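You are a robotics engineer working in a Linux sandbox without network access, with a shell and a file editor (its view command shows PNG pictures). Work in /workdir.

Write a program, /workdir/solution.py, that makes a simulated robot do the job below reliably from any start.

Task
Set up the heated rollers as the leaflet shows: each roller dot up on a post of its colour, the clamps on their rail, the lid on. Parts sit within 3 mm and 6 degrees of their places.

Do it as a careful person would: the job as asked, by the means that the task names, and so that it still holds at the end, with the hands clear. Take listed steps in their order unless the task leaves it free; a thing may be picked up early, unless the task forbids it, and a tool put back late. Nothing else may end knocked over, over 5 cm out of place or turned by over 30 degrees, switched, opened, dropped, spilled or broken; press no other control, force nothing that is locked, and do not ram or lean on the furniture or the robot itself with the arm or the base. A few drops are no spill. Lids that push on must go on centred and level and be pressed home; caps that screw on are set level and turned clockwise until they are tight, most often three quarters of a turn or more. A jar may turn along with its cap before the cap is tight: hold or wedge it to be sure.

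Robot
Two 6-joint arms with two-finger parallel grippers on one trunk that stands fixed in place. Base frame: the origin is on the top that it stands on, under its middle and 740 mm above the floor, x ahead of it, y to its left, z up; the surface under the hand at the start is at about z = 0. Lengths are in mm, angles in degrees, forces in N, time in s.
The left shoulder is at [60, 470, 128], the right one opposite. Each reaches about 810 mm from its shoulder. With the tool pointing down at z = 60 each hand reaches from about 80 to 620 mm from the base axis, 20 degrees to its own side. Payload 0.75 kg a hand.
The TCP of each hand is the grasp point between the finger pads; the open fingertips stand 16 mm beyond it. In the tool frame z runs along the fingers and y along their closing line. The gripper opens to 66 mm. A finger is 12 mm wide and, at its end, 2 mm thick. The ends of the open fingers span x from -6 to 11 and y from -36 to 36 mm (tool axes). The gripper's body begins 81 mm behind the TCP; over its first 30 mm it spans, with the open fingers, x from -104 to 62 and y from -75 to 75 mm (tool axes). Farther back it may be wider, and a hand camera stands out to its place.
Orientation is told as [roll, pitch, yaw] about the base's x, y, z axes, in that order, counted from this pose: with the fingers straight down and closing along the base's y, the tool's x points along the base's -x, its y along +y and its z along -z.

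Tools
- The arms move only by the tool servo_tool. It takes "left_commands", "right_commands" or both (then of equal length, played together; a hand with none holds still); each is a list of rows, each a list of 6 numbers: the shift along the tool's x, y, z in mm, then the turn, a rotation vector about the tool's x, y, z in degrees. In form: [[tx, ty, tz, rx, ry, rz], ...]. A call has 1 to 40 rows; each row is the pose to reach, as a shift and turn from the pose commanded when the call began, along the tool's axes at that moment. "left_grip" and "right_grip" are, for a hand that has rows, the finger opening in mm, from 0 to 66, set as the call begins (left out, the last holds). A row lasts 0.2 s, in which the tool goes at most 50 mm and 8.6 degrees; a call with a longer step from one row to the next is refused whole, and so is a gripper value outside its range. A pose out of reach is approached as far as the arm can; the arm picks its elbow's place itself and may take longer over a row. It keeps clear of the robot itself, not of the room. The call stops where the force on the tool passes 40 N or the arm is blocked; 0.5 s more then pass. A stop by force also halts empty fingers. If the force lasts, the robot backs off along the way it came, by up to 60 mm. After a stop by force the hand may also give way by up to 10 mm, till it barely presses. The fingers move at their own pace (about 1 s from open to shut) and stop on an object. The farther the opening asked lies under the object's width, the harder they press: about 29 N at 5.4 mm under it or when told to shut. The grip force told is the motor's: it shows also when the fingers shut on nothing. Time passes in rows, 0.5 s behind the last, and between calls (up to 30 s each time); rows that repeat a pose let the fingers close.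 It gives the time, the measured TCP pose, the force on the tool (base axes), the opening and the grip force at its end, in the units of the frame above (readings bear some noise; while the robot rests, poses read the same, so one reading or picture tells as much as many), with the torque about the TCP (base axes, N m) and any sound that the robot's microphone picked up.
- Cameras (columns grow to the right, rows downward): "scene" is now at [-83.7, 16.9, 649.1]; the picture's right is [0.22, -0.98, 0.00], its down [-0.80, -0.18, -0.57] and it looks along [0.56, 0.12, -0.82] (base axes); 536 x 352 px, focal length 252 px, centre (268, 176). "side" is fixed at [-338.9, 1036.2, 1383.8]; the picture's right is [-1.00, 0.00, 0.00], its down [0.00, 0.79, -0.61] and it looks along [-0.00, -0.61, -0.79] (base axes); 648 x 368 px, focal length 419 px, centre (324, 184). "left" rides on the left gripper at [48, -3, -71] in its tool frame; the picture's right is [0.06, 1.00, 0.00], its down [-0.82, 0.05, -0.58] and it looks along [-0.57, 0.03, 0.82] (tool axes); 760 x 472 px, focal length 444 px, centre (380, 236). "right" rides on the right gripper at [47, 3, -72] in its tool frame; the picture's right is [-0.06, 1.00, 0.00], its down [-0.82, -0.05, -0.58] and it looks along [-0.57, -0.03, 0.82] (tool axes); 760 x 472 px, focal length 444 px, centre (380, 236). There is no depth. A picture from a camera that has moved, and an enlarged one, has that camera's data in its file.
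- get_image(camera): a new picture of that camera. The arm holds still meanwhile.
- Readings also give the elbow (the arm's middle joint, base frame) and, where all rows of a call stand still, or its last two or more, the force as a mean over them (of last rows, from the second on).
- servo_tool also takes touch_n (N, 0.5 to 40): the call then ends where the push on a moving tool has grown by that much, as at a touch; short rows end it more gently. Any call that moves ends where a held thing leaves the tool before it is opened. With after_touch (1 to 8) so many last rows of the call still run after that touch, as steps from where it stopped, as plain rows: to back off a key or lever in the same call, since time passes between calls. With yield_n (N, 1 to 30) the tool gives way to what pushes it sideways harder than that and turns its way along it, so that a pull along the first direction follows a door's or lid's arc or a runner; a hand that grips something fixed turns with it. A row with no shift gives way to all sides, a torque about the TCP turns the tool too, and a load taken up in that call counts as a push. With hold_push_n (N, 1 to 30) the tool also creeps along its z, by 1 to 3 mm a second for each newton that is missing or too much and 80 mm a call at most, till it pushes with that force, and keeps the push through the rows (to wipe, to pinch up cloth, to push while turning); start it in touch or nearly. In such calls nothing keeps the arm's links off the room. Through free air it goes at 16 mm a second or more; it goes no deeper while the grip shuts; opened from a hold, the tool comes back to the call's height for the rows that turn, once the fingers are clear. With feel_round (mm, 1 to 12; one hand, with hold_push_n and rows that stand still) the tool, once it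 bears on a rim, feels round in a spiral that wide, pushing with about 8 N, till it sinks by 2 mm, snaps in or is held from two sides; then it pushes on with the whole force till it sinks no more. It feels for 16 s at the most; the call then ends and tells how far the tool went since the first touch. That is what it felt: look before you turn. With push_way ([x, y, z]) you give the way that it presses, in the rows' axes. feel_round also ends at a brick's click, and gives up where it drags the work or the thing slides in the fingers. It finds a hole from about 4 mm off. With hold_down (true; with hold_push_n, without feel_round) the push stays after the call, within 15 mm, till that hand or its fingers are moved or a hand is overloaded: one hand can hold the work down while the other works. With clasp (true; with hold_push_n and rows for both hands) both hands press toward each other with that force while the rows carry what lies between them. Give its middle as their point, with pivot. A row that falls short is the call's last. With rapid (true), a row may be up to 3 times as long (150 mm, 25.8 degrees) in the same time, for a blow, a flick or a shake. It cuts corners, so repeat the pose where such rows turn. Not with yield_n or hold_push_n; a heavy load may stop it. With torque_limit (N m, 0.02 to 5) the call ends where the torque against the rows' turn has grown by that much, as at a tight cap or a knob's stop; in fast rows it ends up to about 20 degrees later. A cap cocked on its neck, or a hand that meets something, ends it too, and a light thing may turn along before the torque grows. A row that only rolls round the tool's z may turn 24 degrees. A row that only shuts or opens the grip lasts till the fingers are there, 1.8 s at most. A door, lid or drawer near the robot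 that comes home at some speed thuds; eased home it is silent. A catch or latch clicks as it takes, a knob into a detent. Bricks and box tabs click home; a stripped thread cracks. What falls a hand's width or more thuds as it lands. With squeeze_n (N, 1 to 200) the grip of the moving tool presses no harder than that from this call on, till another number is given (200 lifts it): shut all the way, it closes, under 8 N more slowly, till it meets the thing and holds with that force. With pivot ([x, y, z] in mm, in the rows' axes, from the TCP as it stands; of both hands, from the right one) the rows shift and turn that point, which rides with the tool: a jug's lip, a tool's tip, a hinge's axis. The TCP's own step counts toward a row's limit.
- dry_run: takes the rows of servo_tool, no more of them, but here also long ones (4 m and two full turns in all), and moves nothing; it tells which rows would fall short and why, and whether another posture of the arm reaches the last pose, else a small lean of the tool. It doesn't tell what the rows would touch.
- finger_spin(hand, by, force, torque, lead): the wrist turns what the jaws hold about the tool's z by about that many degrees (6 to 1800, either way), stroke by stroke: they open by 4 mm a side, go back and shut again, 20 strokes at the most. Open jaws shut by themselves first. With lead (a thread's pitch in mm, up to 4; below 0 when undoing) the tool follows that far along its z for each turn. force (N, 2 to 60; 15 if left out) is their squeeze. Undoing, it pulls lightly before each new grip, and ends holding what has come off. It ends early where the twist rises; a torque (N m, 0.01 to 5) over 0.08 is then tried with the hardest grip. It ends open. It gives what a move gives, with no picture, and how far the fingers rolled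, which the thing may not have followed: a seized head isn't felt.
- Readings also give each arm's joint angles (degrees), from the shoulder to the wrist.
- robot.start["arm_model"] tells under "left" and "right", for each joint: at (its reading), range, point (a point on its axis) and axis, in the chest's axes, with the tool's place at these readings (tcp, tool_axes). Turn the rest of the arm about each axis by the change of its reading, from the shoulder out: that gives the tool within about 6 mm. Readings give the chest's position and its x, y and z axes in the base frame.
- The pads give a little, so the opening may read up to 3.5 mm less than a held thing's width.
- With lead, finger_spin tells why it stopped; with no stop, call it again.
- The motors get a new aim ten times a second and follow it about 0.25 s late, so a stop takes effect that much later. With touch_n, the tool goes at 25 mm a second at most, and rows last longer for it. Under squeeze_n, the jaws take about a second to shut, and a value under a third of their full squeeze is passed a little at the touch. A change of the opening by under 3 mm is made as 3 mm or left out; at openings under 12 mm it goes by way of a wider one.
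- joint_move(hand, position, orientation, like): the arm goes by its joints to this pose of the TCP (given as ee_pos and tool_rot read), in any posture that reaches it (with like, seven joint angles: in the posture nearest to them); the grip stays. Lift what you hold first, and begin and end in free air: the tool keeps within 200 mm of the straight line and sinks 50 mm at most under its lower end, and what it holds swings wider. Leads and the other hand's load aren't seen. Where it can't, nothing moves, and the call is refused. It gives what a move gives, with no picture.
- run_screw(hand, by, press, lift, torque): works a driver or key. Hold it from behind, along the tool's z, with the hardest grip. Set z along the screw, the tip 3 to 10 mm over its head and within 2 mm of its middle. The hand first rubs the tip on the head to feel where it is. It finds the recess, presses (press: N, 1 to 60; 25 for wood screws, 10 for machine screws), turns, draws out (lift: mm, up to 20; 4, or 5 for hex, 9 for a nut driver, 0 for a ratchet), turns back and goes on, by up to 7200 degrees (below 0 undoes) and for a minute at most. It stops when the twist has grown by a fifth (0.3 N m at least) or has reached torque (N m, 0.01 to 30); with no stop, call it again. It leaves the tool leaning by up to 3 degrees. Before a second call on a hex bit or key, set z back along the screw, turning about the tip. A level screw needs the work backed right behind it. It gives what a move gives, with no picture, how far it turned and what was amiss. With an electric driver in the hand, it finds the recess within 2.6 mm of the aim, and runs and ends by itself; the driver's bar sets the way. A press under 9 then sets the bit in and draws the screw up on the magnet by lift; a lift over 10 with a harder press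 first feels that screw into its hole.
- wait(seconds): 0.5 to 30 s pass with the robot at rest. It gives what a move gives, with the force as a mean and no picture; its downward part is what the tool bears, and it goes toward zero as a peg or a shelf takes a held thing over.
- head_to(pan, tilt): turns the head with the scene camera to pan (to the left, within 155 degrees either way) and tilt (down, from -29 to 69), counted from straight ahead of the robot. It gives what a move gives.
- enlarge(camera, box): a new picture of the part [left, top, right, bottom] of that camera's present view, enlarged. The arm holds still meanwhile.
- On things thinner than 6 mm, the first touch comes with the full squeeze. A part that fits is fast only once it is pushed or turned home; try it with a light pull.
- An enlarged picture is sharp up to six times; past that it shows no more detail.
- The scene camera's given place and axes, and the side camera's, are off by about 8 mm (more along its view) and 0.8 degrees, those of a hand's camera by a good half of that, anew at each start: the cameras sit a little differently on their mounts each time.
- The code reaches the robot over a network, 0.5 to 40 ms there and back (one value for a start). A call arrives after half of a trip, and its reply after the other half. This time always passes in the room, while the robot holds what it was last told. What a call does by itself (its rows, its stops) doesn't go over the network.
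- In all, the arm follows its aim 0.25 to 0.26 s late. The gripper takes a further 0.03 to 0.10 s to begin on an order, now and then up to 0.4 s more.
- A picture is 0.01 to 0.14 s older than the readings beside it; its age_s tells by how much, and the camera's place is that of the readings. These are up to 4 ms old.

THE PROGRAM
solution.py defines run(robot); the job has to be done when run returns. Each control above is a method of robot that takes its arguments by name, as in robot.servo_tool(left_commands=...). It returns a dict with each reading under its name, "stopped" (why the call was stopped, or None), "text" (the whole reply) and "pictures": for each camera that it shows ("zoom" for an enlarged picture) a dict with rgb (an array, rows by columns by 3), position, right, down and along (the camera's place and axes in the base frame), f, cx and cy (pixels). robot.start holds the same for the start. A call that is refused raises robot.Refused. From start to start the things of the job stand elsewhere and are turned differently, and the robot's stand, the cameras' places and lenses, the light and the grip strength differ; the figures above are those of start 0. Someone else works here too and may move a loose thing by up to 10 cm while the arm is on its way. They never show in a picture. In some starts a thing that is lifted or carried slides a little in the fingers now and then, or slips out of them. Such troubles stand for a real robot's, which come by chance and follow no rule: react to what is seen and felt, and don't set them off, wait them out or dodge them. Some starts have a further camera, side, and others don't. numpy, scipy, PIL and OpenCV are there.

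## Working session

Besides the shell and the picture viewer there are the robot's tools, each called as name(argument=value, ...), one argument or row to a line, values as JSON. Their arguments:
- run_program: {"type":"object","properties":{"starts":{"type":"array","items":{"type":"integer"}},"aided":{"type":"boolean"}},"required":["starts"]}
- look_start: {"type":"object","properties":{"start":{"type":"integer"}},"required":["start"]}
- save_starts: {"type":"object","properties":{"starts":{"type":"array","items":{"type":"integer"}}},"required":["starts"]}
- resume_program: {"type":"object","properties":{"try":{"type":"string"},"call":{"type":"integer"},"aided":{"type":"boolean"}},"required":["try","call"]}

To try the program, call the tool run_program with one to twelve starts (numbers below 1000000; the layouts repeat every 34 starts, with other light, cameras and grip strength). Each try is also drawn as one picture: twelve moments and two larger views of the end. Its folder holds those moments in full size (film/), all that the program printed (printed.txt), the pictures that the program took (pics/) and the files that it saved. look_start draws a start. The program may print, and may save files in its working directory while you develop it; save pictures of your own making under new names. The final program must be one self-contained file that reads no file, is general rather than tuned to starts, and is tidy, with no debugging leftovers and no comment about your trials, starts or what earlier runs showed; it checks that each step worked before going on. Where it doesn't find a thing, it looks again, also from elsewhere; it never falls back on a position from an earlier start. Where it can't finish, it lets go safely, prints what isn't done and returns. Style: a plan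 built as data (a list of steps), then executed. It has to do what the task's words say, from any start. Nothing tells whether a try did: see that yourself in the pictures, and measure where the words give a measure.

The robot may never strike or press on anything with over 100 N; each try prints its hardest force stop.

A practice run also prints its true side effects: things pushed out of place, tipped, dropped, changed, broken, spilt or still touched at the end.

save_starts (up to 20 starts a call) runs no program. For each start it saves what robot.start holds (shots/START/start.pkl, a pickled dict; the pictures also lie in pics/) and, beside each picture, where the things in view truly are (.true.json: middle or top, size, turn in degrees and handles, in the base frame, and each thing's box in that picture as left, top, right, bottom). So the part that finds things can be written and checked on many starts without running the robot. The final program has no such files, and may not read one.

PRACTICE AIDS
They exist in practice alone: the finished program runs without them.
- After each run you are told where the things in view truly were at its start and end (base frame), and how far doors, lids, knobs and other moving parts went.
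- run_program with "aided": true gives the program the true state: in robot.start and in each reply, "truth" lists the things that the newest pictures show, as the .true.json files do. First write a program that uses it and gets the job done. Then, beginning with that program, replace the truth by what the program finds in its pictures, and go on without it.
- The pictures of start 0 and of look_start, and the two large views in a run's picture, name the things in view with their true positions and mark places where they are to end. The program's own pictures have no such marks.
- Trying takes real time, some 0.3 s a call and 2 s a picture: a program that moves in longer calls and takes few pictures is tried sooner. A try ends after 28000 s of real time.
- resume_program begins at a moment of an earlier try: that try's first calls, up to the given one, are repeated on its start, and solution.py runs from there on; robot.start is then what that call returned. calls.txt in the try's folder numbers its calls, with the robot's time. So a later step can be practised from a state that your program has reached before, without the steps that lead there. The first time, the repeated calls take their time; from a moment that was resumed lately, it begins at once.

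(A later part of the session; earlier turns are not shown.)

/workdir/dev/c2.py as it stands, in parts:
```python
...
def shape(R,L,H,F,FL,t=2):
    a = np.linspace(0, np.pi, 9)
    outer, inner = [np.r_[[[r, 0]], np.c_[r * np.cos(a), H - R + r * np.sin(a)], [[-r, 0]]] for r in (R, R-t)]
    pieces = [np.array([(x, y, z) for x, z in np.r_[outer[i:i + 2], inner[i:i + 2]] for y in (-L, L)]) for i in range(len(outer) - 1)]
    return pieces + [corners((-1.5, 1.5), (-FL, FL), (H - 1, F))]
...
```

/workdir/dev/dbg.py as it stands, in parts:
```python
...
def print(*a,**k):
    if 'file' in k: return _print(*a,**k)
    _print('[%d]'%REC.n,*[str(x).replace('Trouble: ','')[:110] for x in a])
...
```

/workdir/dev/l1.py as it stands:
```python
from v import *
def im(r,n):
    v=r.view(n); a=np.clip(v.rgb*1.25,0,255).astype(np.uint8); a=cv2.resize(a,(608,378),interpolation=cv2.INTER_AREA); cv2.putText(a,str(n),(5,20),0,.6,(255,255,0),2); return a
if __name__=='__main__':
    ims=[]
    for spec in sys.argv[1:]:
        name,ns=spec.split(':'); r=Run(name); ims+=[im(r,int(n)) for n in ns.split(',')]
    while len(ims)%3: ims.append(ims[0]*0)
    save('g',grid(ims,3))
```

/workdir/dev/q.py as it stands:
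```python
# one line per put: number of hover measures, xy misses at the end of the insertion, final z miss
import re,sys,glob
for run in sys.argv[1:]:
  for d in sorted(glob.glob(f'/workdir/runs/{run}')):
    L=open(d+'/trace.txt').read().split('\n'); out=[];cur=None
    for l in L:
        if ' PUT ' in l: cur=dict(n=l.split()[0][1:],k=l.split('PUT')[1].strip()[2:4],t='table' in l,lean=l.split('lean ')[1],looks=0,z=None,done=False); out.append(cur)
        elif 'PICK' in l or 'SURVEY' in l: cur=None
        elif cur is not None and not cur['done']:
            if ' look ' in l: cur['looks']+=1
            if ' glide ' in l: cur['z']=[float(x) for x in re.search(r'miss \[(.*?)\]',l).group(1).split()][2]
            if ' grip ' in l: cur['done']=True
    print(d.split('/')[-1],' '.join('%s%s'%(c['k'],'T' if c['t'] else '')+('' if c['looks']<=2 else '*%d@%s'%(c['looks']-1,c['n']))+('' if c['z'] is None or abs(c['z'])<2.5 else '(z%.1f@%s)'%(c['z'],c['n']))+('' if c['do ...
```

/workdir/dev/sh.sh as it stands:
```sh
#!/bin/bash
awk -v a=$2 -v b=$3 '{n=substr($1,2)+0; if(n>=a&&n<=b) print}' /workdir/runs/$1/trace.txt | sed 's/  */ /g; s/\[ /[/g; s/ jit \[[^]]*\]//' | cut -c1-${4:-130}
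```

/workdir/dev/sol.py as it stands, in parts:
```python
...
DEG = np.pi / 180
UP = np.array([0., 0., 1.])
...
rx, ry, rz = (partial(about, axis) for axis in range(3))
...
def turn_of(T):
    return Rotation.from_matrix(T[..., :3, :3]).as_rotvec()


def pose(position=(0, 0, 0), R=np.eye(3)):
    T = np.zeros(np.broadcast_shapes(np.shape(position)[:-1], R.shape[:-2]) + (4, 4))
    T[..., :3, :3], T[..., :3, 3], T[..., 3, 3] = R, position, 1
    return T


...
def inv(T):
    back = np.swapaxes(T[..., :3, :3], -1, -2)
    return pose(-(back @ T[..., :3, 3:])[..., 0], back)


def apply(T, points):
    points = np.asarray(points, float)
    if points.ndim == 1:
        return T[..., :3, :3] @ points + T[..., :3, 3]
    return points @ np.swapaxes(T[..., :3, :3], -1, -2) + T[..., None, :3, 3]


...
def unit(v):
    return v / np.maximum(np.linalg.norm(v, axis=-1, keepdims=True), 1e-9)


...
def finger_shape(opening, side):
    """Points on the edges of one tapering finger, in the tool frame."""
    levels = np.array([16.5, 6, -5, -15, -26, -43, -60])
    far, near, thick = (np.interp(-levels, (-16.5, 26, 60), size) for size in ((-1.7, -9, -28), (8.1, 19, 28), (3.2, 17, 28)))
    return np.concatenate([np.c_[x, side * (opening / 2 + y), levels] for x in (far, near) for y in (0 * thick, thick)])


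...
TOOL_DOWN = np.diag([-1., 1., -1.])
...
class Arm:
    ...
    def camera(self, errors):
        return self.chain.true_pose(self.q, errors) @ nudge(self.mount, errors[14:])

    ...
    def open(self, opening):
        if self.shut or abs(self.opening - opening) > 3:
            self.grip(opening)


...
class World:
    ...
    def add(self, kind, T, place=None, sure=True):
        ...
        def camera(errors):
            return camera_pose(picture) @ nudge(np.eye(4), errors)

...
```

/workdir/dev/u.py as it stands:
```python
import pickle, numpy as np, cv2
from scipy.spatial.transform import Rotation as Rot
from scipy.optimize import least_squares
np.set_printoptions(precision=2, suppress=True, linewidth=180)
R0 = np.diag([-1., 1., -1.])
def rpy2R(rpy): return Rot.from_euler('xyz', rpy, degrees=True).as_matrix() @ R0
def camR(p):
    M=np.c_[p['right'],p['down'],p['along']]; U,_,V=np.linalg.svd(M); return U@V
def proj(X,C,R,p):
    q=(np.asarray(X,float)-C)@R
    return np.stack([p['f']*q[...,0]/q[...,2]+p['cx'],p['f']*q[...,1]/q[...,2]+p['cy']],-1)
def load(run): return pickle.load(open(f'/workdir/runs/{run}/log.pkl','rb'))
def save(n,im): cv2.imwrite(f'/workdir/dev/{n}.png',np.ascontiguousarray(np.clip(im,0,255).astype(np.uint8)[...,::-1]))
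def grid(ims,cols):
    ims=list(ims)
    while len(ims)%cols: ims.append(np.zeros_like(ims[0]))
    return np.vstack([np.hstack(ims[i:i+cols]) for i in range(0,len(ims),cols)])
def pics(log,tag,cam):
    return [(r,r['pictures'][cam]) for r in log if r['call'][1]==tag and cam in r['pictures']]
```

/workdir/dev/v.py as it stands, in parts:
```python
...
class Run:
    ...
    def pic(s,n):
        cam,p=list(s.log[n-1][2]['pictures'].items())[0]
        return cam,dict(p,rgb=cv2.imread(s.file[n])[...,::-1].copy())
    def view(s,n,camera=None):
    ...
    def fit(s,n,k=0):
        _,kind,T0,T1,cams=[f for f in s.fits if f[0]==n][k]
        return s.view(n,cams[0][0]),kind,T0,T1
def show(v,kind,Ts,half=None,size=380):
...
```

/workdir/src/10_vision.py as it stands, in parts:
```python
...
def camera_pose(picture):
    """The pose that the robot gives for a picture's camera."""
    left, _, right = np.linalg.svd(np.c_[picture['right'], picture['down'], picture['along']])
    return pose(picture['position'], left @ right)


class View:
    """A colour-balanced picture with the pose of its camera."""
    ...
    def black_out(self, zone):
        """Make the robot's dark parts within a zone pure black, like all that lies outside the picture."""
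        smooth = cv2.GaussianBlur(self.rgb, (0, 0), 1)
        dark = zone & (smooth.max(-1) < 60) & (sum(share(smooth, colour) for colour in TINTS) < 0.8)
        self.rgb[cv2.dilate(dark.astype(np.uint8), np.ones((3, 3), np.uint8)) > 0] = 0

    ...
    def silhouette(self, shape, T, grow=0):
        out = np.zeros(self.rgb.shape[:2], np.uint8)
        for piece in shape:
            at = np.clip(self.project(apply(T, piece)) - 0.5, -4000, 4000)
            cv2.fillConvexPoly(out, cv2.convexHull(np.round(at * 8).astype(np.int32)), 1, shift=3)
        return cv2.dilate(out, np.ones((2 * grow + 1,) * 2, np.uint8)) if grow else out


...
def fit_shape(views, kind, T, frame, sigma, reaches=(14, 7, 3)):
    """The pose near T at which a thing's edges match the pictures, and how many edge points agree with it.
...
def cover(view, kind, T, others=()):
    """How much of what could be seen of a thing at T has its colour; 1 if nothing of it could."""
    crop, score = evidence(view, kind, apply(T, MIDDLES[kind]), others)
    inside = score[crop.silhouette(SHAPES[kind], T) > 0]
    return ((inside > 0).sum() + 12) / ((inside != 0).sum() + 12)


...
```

```bash
cd /workdir && cat dev/dbg.py && cat v.py && cat dev/sh.sh && cat dev/q.py && cat l1.py && ls && ls runs 2>/dev/null | tail -20; cat dev/ed.py
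```

```text
# ======== development wrapper
import pickle, time, sys, traceback, os
np.set_printoptions(precision=1, suppress=True, linewidth=200)
LOG = open('trace.txt', 'w')
class Rec:
    def __init__(s, robot): s.r=robot; s.start=robot.start; s.Refused=robot.Refused; s.log=[]; s.n=0; s.last=robot.start
    def __getattr__(s,n):
        def f(**k):
            r=getattr(s.r,n)(**k); s.n+=1
            if 'time_s' in r: s.last=r
            s.log.append((n,k,dict(r,pictures={c:{a:b for a,b in p.items() if a!='rgb'} for c,p in r.get('pictures',{}).items()})))
            if 'sound' in r.get('text','').lower() or 'heard' in r.get('text','').lower(): say('SOUND',[l for l in r['text'].split('\n') if 'ound' in l or 'heard' in l])
            return r
        return f
REC=None; FITS=[]
def say(*a): print('[%d %.0fs]'%(REC.n,REC.last['time_s']),*a,file=LOG,flush=True)
def hook(owner,name,after=None,before=None):
    old=getattr(owner,name) if owner else globals()[name]
    def new(*a,**k):
        if before: before(*a,**k)
        r=old(*a,**k)
        if after: after(r,*a,**k)
        return r
    if owner: setattr(owner,name,new)
    else: globals()[name]=new
def lean(T): return float(angle_between(T[:3,2],-UP))
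hook(Arm,'glide',lambda r,a,*p,**k: say('   glide',a.name[0],'z%.0f'%p[-1][2,3],'miss',a.miss(p[-1]),'rot',turn_of(a.tool()@inv(p[-1]))/DEG,'F',np.array(REC.last[a.name+'_force'])))
hook(Arm,'grip',lambda r,a,o: say('   grip',o,'->',a.opening,REC.last[a.name+'_grasp_force']))
hook(Job,'travel',lambda r,j,a,g: say('  travel',a.name[0],g[:3,3],'lean %.0f'%lean(g),'q',np.round(a.q/DEG),'miss',a.miss(g)))
def _look(r,w,a):
    v,found,marks=r
    e=[np.linalg.norm(v.project(w.landmark(o))-m.pixel) for o,m in found.items()] or [0]
    say('  look',a.name[0],'marks',len(marks),'found',len(found),'heater',len(set(found)&set(w.landmarks(True))),'res %.1f/%.1f'%(np.median(e),max(e)),'jit',w.belief['jitter'],'H',w.belief['heater'])
hook(World,'look',_look)
def _fit(r,views,kind,T,frame,sigma,reaches=None):
    d=inv(frame)@r[0]@inv(T)@frame
    say('  fit',kind,'agree',r[1],'d',d[:3,3],turn_of(d)/DEG,'at',apply(r[0],MIDDLES[kind]))
    FITS.append((REC.n,kind,T,r[0],[(v.camera,v.f,v.centre,v.size) for v in views]))
hook(None,'fit_shape',_fit)
hook(Planner,'choose_pick',lambda r,p,place,*a: say(' PICK',place,r[1].name[0],'at',p.world.where(r[0])[:3,3],'lean %.0f'%lean(r[3]),'w',r[2].width))
hook(Planner,'choose_put',lambda r,p,arm,place: say(' PUT',place,'home' if r[0] else 'table',r[1][:3,3],'lean %.0f'%lean(r[1])))
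hook(World,'survey',lambda r,w,*a,**k: say('SURVEY H',w.belief['heater'],'missing',{k:w.missing(k) for k in SHAPES if w.missing(k)},'scene',w.belief['scene'],[(t.kind,t.T[:3,3]) for t in w.things if t not in w.belief and not t.place]))
_init=Trouble.__init__
def _tr(s,*a): say('TROUBLE',*a); _init(s,*a)
Trouble.__init__=_tr
hook(None,'cover',lambda r,v,kind,*a: say('   cover %.2f'%r))
def _g(r,view,joint):
    rgb = cv2.blur(view.sample(view.project(joint[:, None] + np.arange(-5, 14, 0.5)[:, None] * UP)), (3, 1))
    pink = np.add(*chroma(rgb))
    beside = np.minimum(np.maximum.accumulate(pink, 1), np.maximum.accumulate(pink[:, ::-1], 1)[:, ::-1])
    say('  GAPES',r,np.where(rgb.max(-1).min(1) > 3,((beside - pink > 0.12) & (rgb.max(-1) > 40)).sum(1) / 2,-1)[::2],'depth %.2f'%np.median((beside-pink).max(1)))
def _p(path,p,arm,goal):
    room=clearance(arm.tool(path),p.balls(arm),p.world.solids())
    if room.min()<min(room[0]-3,room[-1]-3,15) or (arm.held and arm.held.kind=='lid'): say('  PATH room %.0f ends %.0f %.0f fold %.0f'%(room.min(),room[0],room[-1],path[:,2].min()/DEG))
hook(Planner,'path',_p)
hook(None,'gapes',_g)
hook(Arm,'relax',lambda r,a: say('   relax',a.tool()[:3,3],'F',np.array(REC.last[a.name+'_force'])))
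_att=Job.attempt
def _attempt(j,action):
    def act():
        try: action()
        except Trouble: raise
        except Exception: traceback.print_exc(file=LOG); raise
    return _att(j,act)
Job.attempt=_attempt
_print=print
def print(*a,**k):
    if 'file' in k: return _print(*a,**k)
    _print('[%d]'%REC.n,*[str(x).replace('Trouble: ','')[:110] for x in a])
_run=run
def run(robot):
    global REC
    REC=Rec(robot); t0=time.time()
    try: _run(REC)
    except Exception: traceback.print_exc(file=LOG); print('EXC',traceback.format_exc()[-120:])
    print('calls',REC.n,'sim %.0f real %.0f'%(REC.last['time_s'],time.time()-t0))
    pickle.dump((REC.log,FITS),open('log.pkl','wb')); LOG.close()
def sub(path, old, new, count=1):
    path='/workdir/src/'+path
    s=open(path).read(); assert old in s, (path, old); open(path,'w').write(s.replace(old,new,count))
def between(path, start, end, new):
    """replace from start up to (not including) end"""
    path='/workdir/src/'+path
    s=open(path).read(); i=s.index(start); j=s.index(end,i+1) if end else len(s); open(path,'w').write(s[:i]+new+s[j:])cat: v.py: No such file or directory
```

```bash
cd /workdir && ls; ls dev | head -80; cat dev/v.py; cat dev/sh.sh; cat dev/q.py; cat dev/l1.py; sed -n 278,296p src/40_world.py; sed -n 1,14p src/50_plan.py
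```

```text
build.sh
dev
pics
runs
shots
solution.py
src
start0
trace.txt
a1.py
a10.py
a11.py
a12.py
a2.py
a3.py
a4.py
a5.py
a6.py
a7.py
a8.py
a9.py
bak
c1.py
c2.py
cal.pkl
dbg.py
e1.py
e2.py
e3.py
e4.py
e5.py
e6.py
ed.py
f1.py
f2.py
f3.py
f4.py
f5.py
g.png
g1.png
g2.png
grid.py
heatviews.pkl
hv2.pkl
kin.py
l1.py
l2.py
lib0.py
lidv.pkl
lidx.py
m0.png
m1.png
m1.py
m2.py
m3.py
m4.py
m5.py
m6.py
mont.py
mount_004_start13.pkl
mount_004_start15.pkl
mount_004_start3.pkl
p1.py
pnp_004_start13.pkl
pnp_004_start15.pkl
pnp_004_start3.pkl
probe.py
puts.py
q.py
r1.py
r2.py
r3.py
rec.py
s1.py
s2.py
sh.sh
sol.py
t1.py
t2.py
t3.py
t4.py
tab.py
u.py
v.py
w1.py
w2.py
w3.py
x1.py
x2.py
from sol import *
from u import save,grid
import pickle,glob,sys,json
np.set_printoptions(precision=1, suppress=True, linewidth=200)
class Run:
    def __init__(s,name):
        s.dir=glob.glob(f'/workdir/runs/{name}')[0]; s.log,s.fits=pickle.load(open(s.dir+'/log.pkl','rb'))[:2]
        files=[f for f in sorted(glob.glob(s.dir+'/pics/*.png'),key=lambda f:int(f.split('/')[-1].split('_')[0])) if not f.split('/')[-1].startswith('000')]
        calls=[i+1 for i,(n,k,r) in enumerate(s.log) if r['pictures']]
        assert len(files)==len(calls),(len(files),len(calls))
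        s.file=dict(zip(calls,files)); s.gain={}
    def pic(s,n):
        cam,p=list(s.log[n-1][2]['pictures'].items())[0]
        return cam,dict(p,rgb=cv2.imread(s.file[n])[...,::-1].copy())
    def view(s,n,camera=None):
        cam,p=s.pic(n); cam='scene' if cam=='zoom' else cam
        if cam not in s.gain:
            j=json.load(open(f'{s.dir}/pics/000_{cam}.json')); j={k.lower():v for k,v in j.items()}
            st=[dict(q,rgb=None) for q in [p]][0]
            s0=pickle.load(open(s.dir+'/gain.pkl','rb')) if glob.glob(s.dir+'/gain.pkl') else None
            if s0 and cam in s0: s.gain[cam]=s0[cam]
            else:
                s.gain[cam]=white_balance(pickle.load(open('/workdir/shots/%s/start.pkl'%s.dir.split('start')[-1],'rb'))['pictures'][cam])
        return View(p,camera_pose(p) if camera is None else camera,s.gain[cam])
    def fit(s,n,k=0):
        _,kind,T0,T1,cams=[f for f in s.fits if f[0]==n][k]
        return s.view(n,cams[0][0]),kind,T0,T1
def show(v,kind,Ts,half=None,size=380):
    T=Ts[-1]
    if half: v=v.crop(apply(T,MIDDLES[kind]),half)
    sc=size/v.size[1]
    im=cv2.resize(np.clip(v.rgb*1.2,0,255).astype(np.uint8),None,fx=sc,fy=sc,interpolation=cv2.INTER_CUBIC)
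    for T,col in zip(Ts[::-1],((255,255,255),(0,80,255))):
        pts,n=outline(v,SHAPES[kind],T,4)
        for q in v.project(apply(T,pts)): cv2.circle(im,tuple(np.round(q*sc-.5).astype(int)),1,col,-1)
    for e in shape_edges(v,kind,Ts[-1],3): cv2.circle(im,tuple(np.round(e[3:5]*sc-.5).astype(int)),1,(255,0,0),-1)
    return im[:size,:size] if half else im
if __name__=='__main__':
    r=Run(sys.argv[1]); half=float(sys.argv[2]); ims=[]
    for n in map(int,sys.argv[3:]):
        if any(f[0]==n for f in r.fits):
            v,kind,T0,T1=r.fit(n); ims.append(show(v,kind,[T0,T1],half))
        else:
            v=r.view(n); ims.append(cv2.resize(np.clip(v.rgb*1.2,0,255).astype(np.uint8),None,fx=380/v.size[1],fy=380/v.size[1]))
        cv2.putText(ims[-1],str(n),(5,20),0,.6,(255,255,0),2)
    w=max(i.shape[1] for i in ims); ims=[np.pad(i,((0,380-i.shape[0]),(0,w-i.shape[1]),(0,0))) for i in ims]
    save('g',grid(ims,min(len(ims),4 if half else 3)))
#!/bin/bash
awk -v a=$2 -v b=$3 '{n=substr($1,2)+0; if(n>=a&&n<=b) print}' /workdir/runs/$1/trace.txt | sed 's/  */ /g; s/\[ /[/g; s/ jit \[[^]]*\]//' | cut -c1-${4:-130}
# one line per put: number of hover measures, xy misses at the end of the insertion, final z miss
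import re,sys,glob
for run in sys.argv[1:]:
  for d in sorted(glob.glob(f'/workdir/runs/{run}')):
    L=open(d+'/trace.txt').read().split('\n'); out=[];cur=None
    for l in L:
        if ' PUT ' in l: cur=dict(n=l.split()[0][1:],k=l.split('PUT')[1].strip()[2:4],t='table' in l,lean=l.split('lean ')[1],looks=0,z=None,done=False); out.append(cur)
        elif 'PICK' in l or 'SURVEY' in l: cur=None
        elif cur is not None and not cur['done']:
            if ' look ' in l: cur['looks']+=1
            if ' glide ' in l: cur['z']=[float(x) for x in re.search(r'miss \[(.*?)\]',l).group(1).split()][2]
            if ' grip ' in l: cur['done']=True
    print(d.split('/')[-1],' '.join('%s%s'%(c['k'],'T' if c['t'] else '')+('' if c['looks']<=2 else '*%d@%s'%(c['looks']-1,c['n']))+('' if c['z'] is None or abs(c['z'])<2.5 else '(z%.1f@%s)'%(c['z'],c['n']))+('' if c['done'] else '!') for c in out))
from v import *
def im(r,n):
    v=r.view(n); a=np.clip(v.rgb*1.25,0,255).astype(np.uint8); a=cv2.resize(a,(608,378),interpolation=cv2.INTER_AREA); cv2.putText(a,str(n),(5,20),0,.6,(255,255,0),2); return a
if __name__=='__main__':
    ims=[]
    for spec in sys.argv[1:]:
        name,ns=spec.split(':'); r=Run(name); ims+=[im(r,int(n)) for n in ns.split(',')]
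    while len(ims)%3: ims.append(ims[0]*0)
    save('g',grid(ims,3))
        """All that a hand keeps clear of."""
        solids = [(pose((300, 0, -100)), (900, 900, 100), 0),
                  (pose((self.leaflet_x, -30, 0), ry(17 * DEG)) @ pose((50, 0, 100)), (50, 280, 200), 0),
                  column(np.eye(4), 48, 0, 700), column(np.eye(4), 66, 0, 50)]
        solids += [column(flat(*arm.chain.shoulder[:2], 0), radius, 0, high) for arm in self.arms
                   for radius, high in ((108, 85), (66, 165))]
        if 'heater' in self.belief:
            solids += [(self.heater() @ pose(DECK_Z / 2 * UP), (*HEATER_HALF, DECK_Z / 2), 0),
                       (self.heater() @ pose((BAYS[0][1], 0, RAIL_Z - 9)), (14, 64, 9), 0)]
            solids += [column(self.seat(place), POST_RADIUS[place[0]], 0, POST_Z - DECK_Z)
                       for place in POSTS if not self.filled(place)]
        for thing in self.things:
            if thing is not without:
                T = self.where(thing)
                if thing.kind in ROLLER_RADIUS:
                    solids.append(column(T, ROLLER_RADIUS[thing.kind], 0, ROLLER_HEIGHT))
                else:
                    solids += [(T @ pose(middle * UP), half, 0) for middle, half in BOXES[thing.kind]]
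        return solids


# ---------------------------------------------------------------- grasps, routes and viewpoints

LIFT = 80.
CLEAR_Z = 135.  # above all that stands on the table or the heater
RELAY_COST = 7.
GAP = 6.  # between an open finger and the thing

# The gripper behind its fingers as balls: x, y, z in the tool frame and the radius.
BODY = np.array([(x, y, -98, 22) for x in (-10, 10) for y in (-58, -20, 20, 58)]
                + [(54, 0, -80, 15), (-80, -8, -120, 31), (-80, 8, -120, 31), (-40, 0, -120, 31),
                   (0, 0, -150, 42), (0, 0, -200, 52)], float)
```

```bash
cd /workdir && python dev/q.py '021_*' '020_*'; dev/sh.sh 021_start7 50 100
```

```text
021_start1 pu pu pu pu pi pi pi pi te te te te te cl*6@307! cl*6@358 cl*3@428 cl cl clT cl*3@535 li(z3.3@586)
021_start10 pu pu pu pu(z3.2@86) pi pi pi pi te te te*4@228 te te clT cl*2@350 clT cl clT(z2.5@416) cl*2@432(z3.4@432)! cl*2@450 clT cl(z3.0@492) li
021_start11 pu pu pu pu*2@89 pi pi pi pi te te te te te cl cl*2@310 cl*3@337 cl li(z3.2@412)
021_start2 pu! pu puT pu puT pu*2@152 pu pi piT pi piT pi piT! piT(z5.6@321) pi teT te teT te teT te te te cl cl cl clT cl li(z2.9@633)
021_start5 pu pu pu puT pu pi pi pi piT pi te te te te te clT(z3.0@337) cl clT(z2.8@378) cl clT(z3.0@412) cl clT cl li(z2.8@505)
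021_start6 pu pu*4@56 pu pu pi pi pi pi te te te te te cl cl cl*2@374! cl*2@391 cl cl li(z3.1@485)
021_start7 pu pu(z-3.4@56)! pu(z9.4@78) pu puT pu puT pu pi pi piT pi piT pi te te te te*2@401 teT te clT cl clT cl*2@528 clT cl clT cl
021_start8 pu(z2.5@32) pu pu pu pi(z-5.5@105)! pi pi pi pi te*3@220 te te te te cl cl(z3.6@362) cl*2@385 cl li(z2.6@441) li(z2.9@479)
020_start0 pu pu*4@55 pu! puT pu puT pu pi pi piT pi piT pi te te teT te teT te teT te clT cl clT cl clT cl clT cl li(z4.3@602)
020_start13 pu pu pu pu pi pi pi pi te te te te*2@246 te cl cl cl cl*2@355 li(z3.9@407)
020_start18 pu pu pu pu pi pi pi pi te te te te*2@280 te cl! cl*3@353 cl clT cl clT cl li(z4.1@513)
020_start3 pu pu pu pu pi pi pi piT pi te te te te te cl*4@316 cl*4@358 cl cl li(z3.0@457)
020_start4 pu pu(z2.5@52) puT pu puT pu pi pi pi pi! piT(z5.8@236) pi te te te*2@309(z2.9@309) te teT te clT cl clT cl clT cl clT cl li(z2.5@539)
020_start9 pu pu pu pu pi pi pi pi(z4.8@165) te te te te te clT cl clT cl clT cl clT cl li(z2.8@478)
[50 82s] look r marks 5 found 5 heater 3 res 0.1/0.2 H [352.6 116.6 35.7]
[50 82s] PICK ('purple', -53.0, 43.0) r at [280.4 -179.9 3. ] lean 30 w 33.0
[51 84s] glide r z90 miss [-0.9 1.2 -0.3] rot [-0.1 -0.1 -0.4] F [0.6 0.2 1.5]
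[52 84s] cover 0.85
[53 86s] glide r z62 miss [-2. 1.4 1.7] rot [0.1 -0.3 0.6] F [0. 0.1 1.4]
[54 87s] glide r z62 miss [0.3 -0.4 -1. ] rot [-0. 0.2 -0.1] F [0.4 1. 1.4]
[55 88s] grip 0 -> 31.7 33.0
[56 90s] glide r z141 miss [-1.1 0.8 0.8] rot [-0.2 -0. 0.4] F [0.5 -0.5 -3.3]
[56 90s] PUT ('purple', -53.0, 43.0) home [283.2 117.8 106.1] lean 30
[57 93s] travel r [250.3 44.9 186.1] lean 30 q [71. 18. 78. -4. 54. 9.] miss [-4.3 -0.1 2.1]
[58 93s] look r marks 2 found 1 heater 1 res 0.0/0.0 H [352.6 116.7 35.7]
[58 93s] fit purple agree 61 d [0.6 -0.2 0.9] [-0.2 1.2 0. ] at [246.8 47.6 161.9]
[58 93s] cover 0.76
[59 96s] glide r z164 miss [2. 0.6 0.5] rot [0.1 -0.2 -0.3] F [2.2 6. 0.1]
[60 96s] look r marks 3 found 2 heater 2 res 0.1/0.1 H [352.6 116.7 35.7]
[60 96s] fit purple agree 76 d [-0.3 0. 0.3] [-0.1 -0.8 0. ] at [286.1 120.7 138.5]
[60 96s] cover 0.75
[61 98s] glide r z161 miss [1.7 0.9 -0.8] rot [-0.2 -0. -0.3] F [-2.3 -7.5 -2.5]
[62 99s] glide r z161 miss [1. 1.4 -0. ] rot [-0.1 -0.1 -0.3] F [1. 3.5 0.2]
[63 100s] glide r z161 miss [-0.2 0.4 -5. ] rot [-0.5 0.3 0.2] F [4.2 8.2 1.1]
[64 101s] glide r z161 miss [0. -0.2 -4.9] rot [-0.3 -0.2 -0.2] F [0.9 2.5 -2.4]
[65 102s] glide r z135 miss [-0.2 -0.1 -3.1] rot [-0.1 0. -0.1] F [0.4 0.3 2.1]
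[66 104s] glide r z104 miss [1.1 0.6 10.4] rot [0.7 -0.3 -0.1] F [-2.5 -4.1 12.4]
[67 105s] glide r z104 miss [0. -0.1 10.3] rot [0.7 -0.4 0.1] F [-5.1 -9.9 17.4]
[68 106s] glide r z104 miss [0.3 0.9 10.1] rot [0.6 -0.2 0. ] F [-8.8 -18.1 24.3]
[68 106s] TROUBLE the purple part does not go down
[69 108s] glide r z192 miss [-0.2 0.8 -3.4] rot [-0.5 -0.2 -0. ] F [-2.7 -6.3 -2.3]
[78 116s] fit lid agree 117 d [-5.3 -1.7 -0.2] [-0. 0.2 -0.4] at [444.4 437.1 52.3]
[78 116s] SURVEY H [352.6 116.8 35.7] missing {} scene [2.3 -2.9 -1.7 -0.1 0.1 -0.7] [('clamp', array([396.4, -380.4, 2. ])), ('cl
[78 116s] PUT ('purple', -53.0, 43.0) home [281.6 118.9 104.8] lean 30
[79 124s] travel r [196.2 100.8 184.8] lean 30 q [84. 33. 56. -24. 72. 55.] miss [1.8 -3.3 -0.4]
[80 124s] look r marks 6 found 5 heater 5 res 0.1/0.1 H [352.5 116.8 35.7]
[80 124s] fit purple agree 56 d [-0.1 -0.1 -0.8] [-0. 2.3 0. ] at [199.7 98.4 157.5]
[80 124s] cover 0.75
[81 127s] glide r z164 miss [1.5 2.5 3.9] rot [0. 0.1 -0.2] F [1.2 6.7 1.1]
[82 127s] look r marks 4 found 2 heater 2 res 0.1/0.1 H [352.5 116.8 35.7]
[82 127s] fit purple agree 74 d [0.2 0. -0.2] [-0.1 0.5 0. ] at [285.4 123.1 141.5]
[82 127s] cover 0.75
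[83 129s] glide r z161 miss [0.4 -0. -5.3] rot [-0.2 0.2 0.2] F [1.8 5.7 -0.9]
[84 130s] glide r z161 miss [-1. -0.7 -2.4] rot [-0.3 0.1 -0.1] F [2.6 7.1 0. ]
[85 131s] glide r z161 miss [-0.5 2.1 0.9] rot [0.6 -0.4 0.6] F [1.8 9.8 -0.2]
[86 132s] glide r z161 miss [-0.5 -0.6 -5.3] rot [-0.1 0.1 0. ] F [-0.8 -0.8 -0.3]
[87 134s] glide r z135 miss [0.1 0.3 -12.1] rot [-0.6 -0.1 0.4] F [0.3 3.4 2.4]
[88 135s] glide r z105 miss [1.1 0.9 9.1] rot [0.5 -1. 0.4] F [-2.8 -5.1 15.6]
[89 136s] glide r z105 miss [-0.1 -0. 9.1] rot [0.2 -0.7 0.2] F [-5.5 -11.8 21.8]
[90 137s] glide r z105 miss [0.3 0.3 8.4] rot [0.4 -0.8 -0. ] F [-10. -16.8 27.4]
[90 137s] TROUBLE the purple part does not go down
[91 139s] glide r z193 miss [-3. 0.6 -16.4] rot [-1.4 0.9 0.4] F [-1.6 -8.6 -3.1]
[92 143s] travel r [279.8 -182.9 140.8] lean 30 q [45. -10. 125. 21. 42. -41.] miss [3.2 -1.3 -6.8]
[93 145s] glide r z77 miss [0.2 -0.8 -1.5] rot [-0.2 0.1 -0.5] F [0.6 0.7 2. ]
[94 146s] glide r z61 miss [3.6 4.4 9.4] rot [1.3 -0.9 -0.4] F [-0.6 -2.1 13.5]
[95 148s] grip 45.0 -> 44.9 0.1
[96 150s] glide r z150 miss [-3.9 2. -0.5] rot [0. 0.2 1.1] F [0. 0. -2.4]
```

```bash
cd /workdir/dev && python v.py 021_start7 60 33 58 60 82
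```

```text
Traceback (most recent call last):
  File "/workdir/dev/v.py", line 44, in <module>
    v=r.view(n); ims.append(cv2.resize(np.clip(v.rgb*1.2,0,255).astype(np.uint8),None,fx=380/v.size[1],fy=380/v.size[1]))
  File "/workdir/dev/v.py", line 16, in view
    cam,p=s.pic(n); cam='scene' if cam=='zoom' else cam
          ~~~~~^^^
  File "/workdir/dev/v.py", line 13, in pic
    cam,p=list(s.log[n-1][2]['pictures'].items())[0]
          ~~~~~~~~~~~~~~~~~~~~~~~~~~~~~~~~~~~~~~~^^^
IndexError: list index out of range
```

View /workdir/dev/g.png

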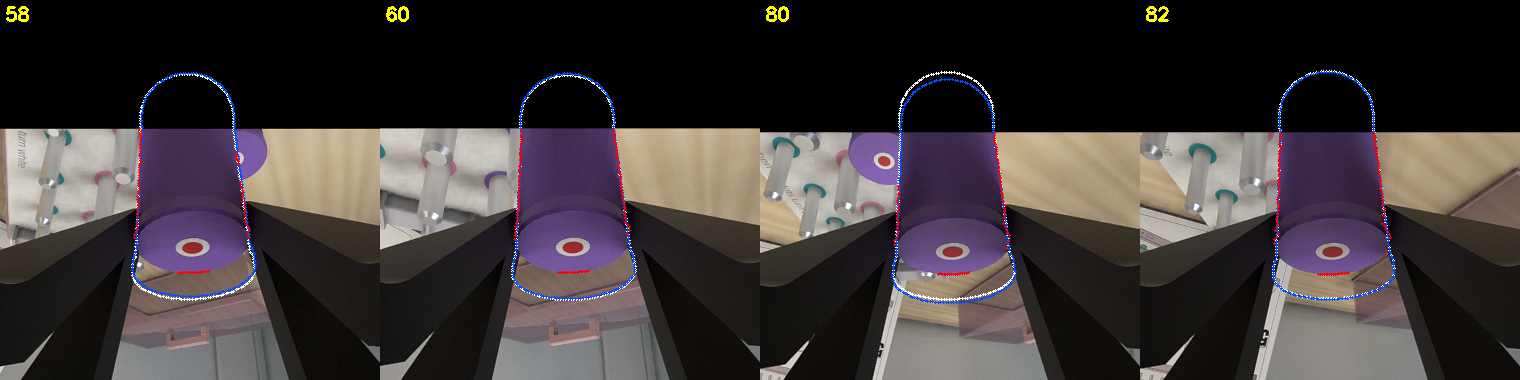

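```bash
cd /workdir/dev && nproc && cat > h1.py <<'EOF'
from v import *
import time,re
from multiprocessing import Pool
SL=[(0,0),(0,5),(0,10),(0,15),(12,0),(-12,0),(12,8),(-12,8),(24,0),(-24,0),(38,0),(-38,0),(0,-6)]
def work(name):
    r=Run(name); out=[]; seen=set()
    st=pickle.load(open('/workdir/shots/%s/start.pkl'%r.dir.split('start')[-1],'rb'))
    for n,kind,T0,T1,cams in r.fits:
        if n in seen or kind=='lid' or n not in r.file: continue
        cam,p=r.pic(n)
        if cam not in('left','right'): continue
        rep=[l[2] for l in r.log[:n] if cam+'_grasp_force' in l[2]][-1]
        if rep[cam+'_grasp_force']<10: continue
        seen.add(n)
        R=Rotation.from_euler('xyz',st[cam+'_tool_rot'],degrees=True).as_matrix()
        mount=inv(pose(st[cam+'_ee_pos'],R@TOOL_DOWN))@camera_pose(st['pictures'][cam])
        v=r.view(n,cams[0][0]); lens=View(st['pictures'][cam],mount)
        v.black_out(lens.silhouette([finger_shape(rep[cam+'_gripper_width'],s) for s in(1,-1)],np.eye(4),22)>0)
        tool=v.camera@inv(mount)
        across=unit(tool[:3,1]*(1,1,0)); frame=pose(apply(tool,10*UP),np.c_[np.cross(across,UP),across,UP])
        t=time.process_time(); res=[]
        for sw,sl in SL:
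            s=frame@pose(-sl*UP,ry(sw*DEG))@inv(frame)@T0
            T,a=fit_shape([v],kind,s,frame,(4,1.5,5,1,6,1),(20,10,5,3))
            d=inv(frame)@T@inv(T0)@frame
            res.append((a,cover(v,kind,T),d[:3,3],turn_of(d)[1]/DEG,T))
        out.append((name,n,kind,res,time.process_time()-t,T0,T1,frame,rep[cam+'_gripper_width']))
    return out
if __name__=='__main__':
    names=[d.split('/')[-1] for pat in sys.argv[1:] for d in sorted(glob.glob('/workdir/runs/'+pat))]
    with Pool(4) as p: R=sum(p.map(work,names),[])
    pickle.dump(R,open('h1.pkl','wb'))
    print(len(R),np.mean([x[4] for x in R]))
    for name,n,kind,res,*_ in R:
        k=int(np.argmax([x[0] for x in res])); a,b=res[0],res[k]
        foot=np.linalg.norm(a[4][:3,3]-b[4][:3,3])
        if foot>1.5: print(name[4:],n,kind,'first',a[0],'%.2f'%a[1],a[2],'%.0f'%a[3],'| best',SL[k],b[0],'%.2f'%b[1],b[2],'%.0f'%b[3],'foot',b[4][:3,3]-a[4][:3,3])
EOF
time OMP_NUM_THREADS=1 python h1.py '021_*' '020_*'
```

```text
2
603 0.36926715340961863
start10 362 clamp first 128 0.75 [ 0.2  0.1 -0.2] 0 | best (24, 0) 141 0.75 [ 0.9  0.2 -0.4] 4 foot [-1.1  1.7 -0.1]
start10 494 clamp first 76 0.83 [-1.1 -0.4  1.1] -4 | best (0, 15) 80 0.81 [ 0.2 -0.5 -0.8] 0 foot [-0.9  1.3 -1.7]
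start10 496 clamp first 87 0.86 [-1.5 -0.   0.9] -5 | best (12, 0) 89 0.81 [ 0.2 -0.  -0.1] 1 foot [-1.4  2.4 -0.6]
start11 270 teal first 196 0.74 [-0.  0.  0.] -0 | best (38, 0) 200 0.71 [-0.2  0.  -0.4] 2 foot [ 0.  -1.8 -0.2]
start11 345 clamp first 87 0.88 [-0.1  0.1  0.4] 4 | best (12, 0) 110 0.80 [ 1.1  0.4 -1.6] 16 foot [ 0.5 -5.1  1. ]
start2 307 pink first 78 0.80 [-0.9  0.1 -1.9] -2 | best (12, 8) 214 0.95 [ -0.8   0.  -10.6] -3 foot [ 0.3  0.8 -8.8]
start2 323 pink first 75 0.85 [ 0.2 -0.  -2.5] 7 | best (-12, 8) 211 0.95 [-0.7  0.  -8.2] 7 foot [ 0.  -0.1 -5.9]
start2 499 teal first 174 0.65 [ 0.4  0.1 -1.2] -1 | best (-12, 0) 180 0.65 [ 0.9  0.  -0.9] -3 foot [-1.4 -1.1  0.2]
start2 501 teal first 174 0.66 [-0.  0. -0.] 0 | best (-12, 0) 177 0.67 [0.4 0.  0.4] -2 foot [-1.5 -1.3  0.2]
start6 383 clamp first 100 0.83 [ 1.   0.2 -0.4] 14 | best (12, 8) 121 0.81 [ 1.4  0.2 -0.9] 18 foot [-0.2 -2.2  0.8]
start7 58 purple first 61 0.76 [ 0.9 -0.3  0.4] 2 | best (0, 15) 210 0.93 [ 0.1 -0.2 -8.7] -0 foot [ 0.7  0.9 -9.5]
start7 60 purple first 76 0.75 [-0.3  0.   0.5] -1 | best (-12, 8) 224 0.91 [-0.3  0.  -9.4] -1 foot [  0.4   0.5 -10. ]
start7 80 purple first 54 0.75 [-0.1 -0.1 -1.2] 2 | best (0, 5) 203 0.91 [ -0.4  -0.1 -10.2] 2 foot [ 0.   0.1 -9.1]
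start7 82 purple first 77 0.76 [ 0.4 -0.  -0.5] 1 | best (-38, 0) 223 0.90 [-0.1  0.  -9. ] -0 foot [ 0.5  0.4 -8.8]
start7 574 clamp first 97 0.89 [-0.4 -0.  -1.3] -2 | best (-12, 0) 98 0.88 [-2.  -0.1 -1.1] -6 foot [ 1.  -1.4  0.5]
start8 313 teal first 189 0.79 [ 0.4 -0.1  0.1] -1 | best (24, 0) 201 0.77 [ 0.  -0.  -0.1] 0 foot [-0.2 -1.5 -0.1]
start8 387 clamp first 94 0.82 [-1.3 -0.1  2.9] -6 | best (12, 0) 103 0.79 [ 0.  -0.1  1.7] 3 foot [ 2.1 -3.1 -0.8]
start8 389 clamp first 97 0.81 [-0.2 -0.2 -1.2] -1 | best (12, 0) 102 0.77 [ 0.3 -0.4 -2.4] 6 foot [ 1.6 -2.4 -0.6]
start8 412 clamp first 71 0.78 [-2.2 -0.  -1.6] -1 | best (24, 0) 81 0.77 [-1.4 -0.2 -2.1] 4 foot [ 1.3 -2.1 -0. ]
start13 276 teal first 223 0.80 [ 0. -0.  0.] -0 | best (-12, 0) 226 0.81 [ 0.8 -0.  -0.1] -1 foot [ 0.6  1.5 -0.2]
start18 291 teal first 203 0.81 [ 0.6 -0.  -0.1] -1 | best (24, 0) 212 0.79 [ 0.2 -0.  -0.1] 1 foot [-0.8 -1.4  0.1]
start4 228 pink first 45 0.92 [-9.1  0.7  7.1] 6 | best (38, 0) 94 0.92 [-3.7  0.1 -1.2] 46 foot [-6.2 24.4  9.7]
start4 481 clamp first 96 0.84 [ 0.   0.  -0.4] -0 | best (38, 0) 102 0.79 [ 0.7  0.1 -1.2] 7 foot [-1.1  3.  -0.5]
real	2m41.631s
user	5m13.479s
sys	0m5.678s
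```

```bash
cd /workdir/dev && cat > h2.py <<'EOF'
from v import *
R=pickle.load(open('h1.pkl','rb')); ims=[]; runs={}
for spec in sys.argv[2:]:
    name,n=spec.split(':'); n=int(n)
    x=[x for x in R if x[0]==name and x[1]==n][0]; res=x[3]; k=int(np.argmax([y[0] for y in res]))
    r=runs.setdefault(name,None) or Run(name); runs[name]=r
    v=r.fit(n)[0]
    im=show(v,x[2],[res[0][4],res[k][4]],float(sys.argv[1]),size=380); cv2.putText(im,spec[4:],(5,20),0,.6,(255,255,0),2); ims.append(np.pad(im,((0,380-im.shape[0]),(0,380-im.shape[1]),(0,0))))
while len(ims)%4: ims.append(ims[0]*0)
save('g',grid(ims,4))
EOF
python h2.py 34 021_start11:345 021_start8:387 021_start8:412 021_start10:496 021_start6:383 020_start4:481 021_start10:362 021_start11:270
```

```text
(no output)
```

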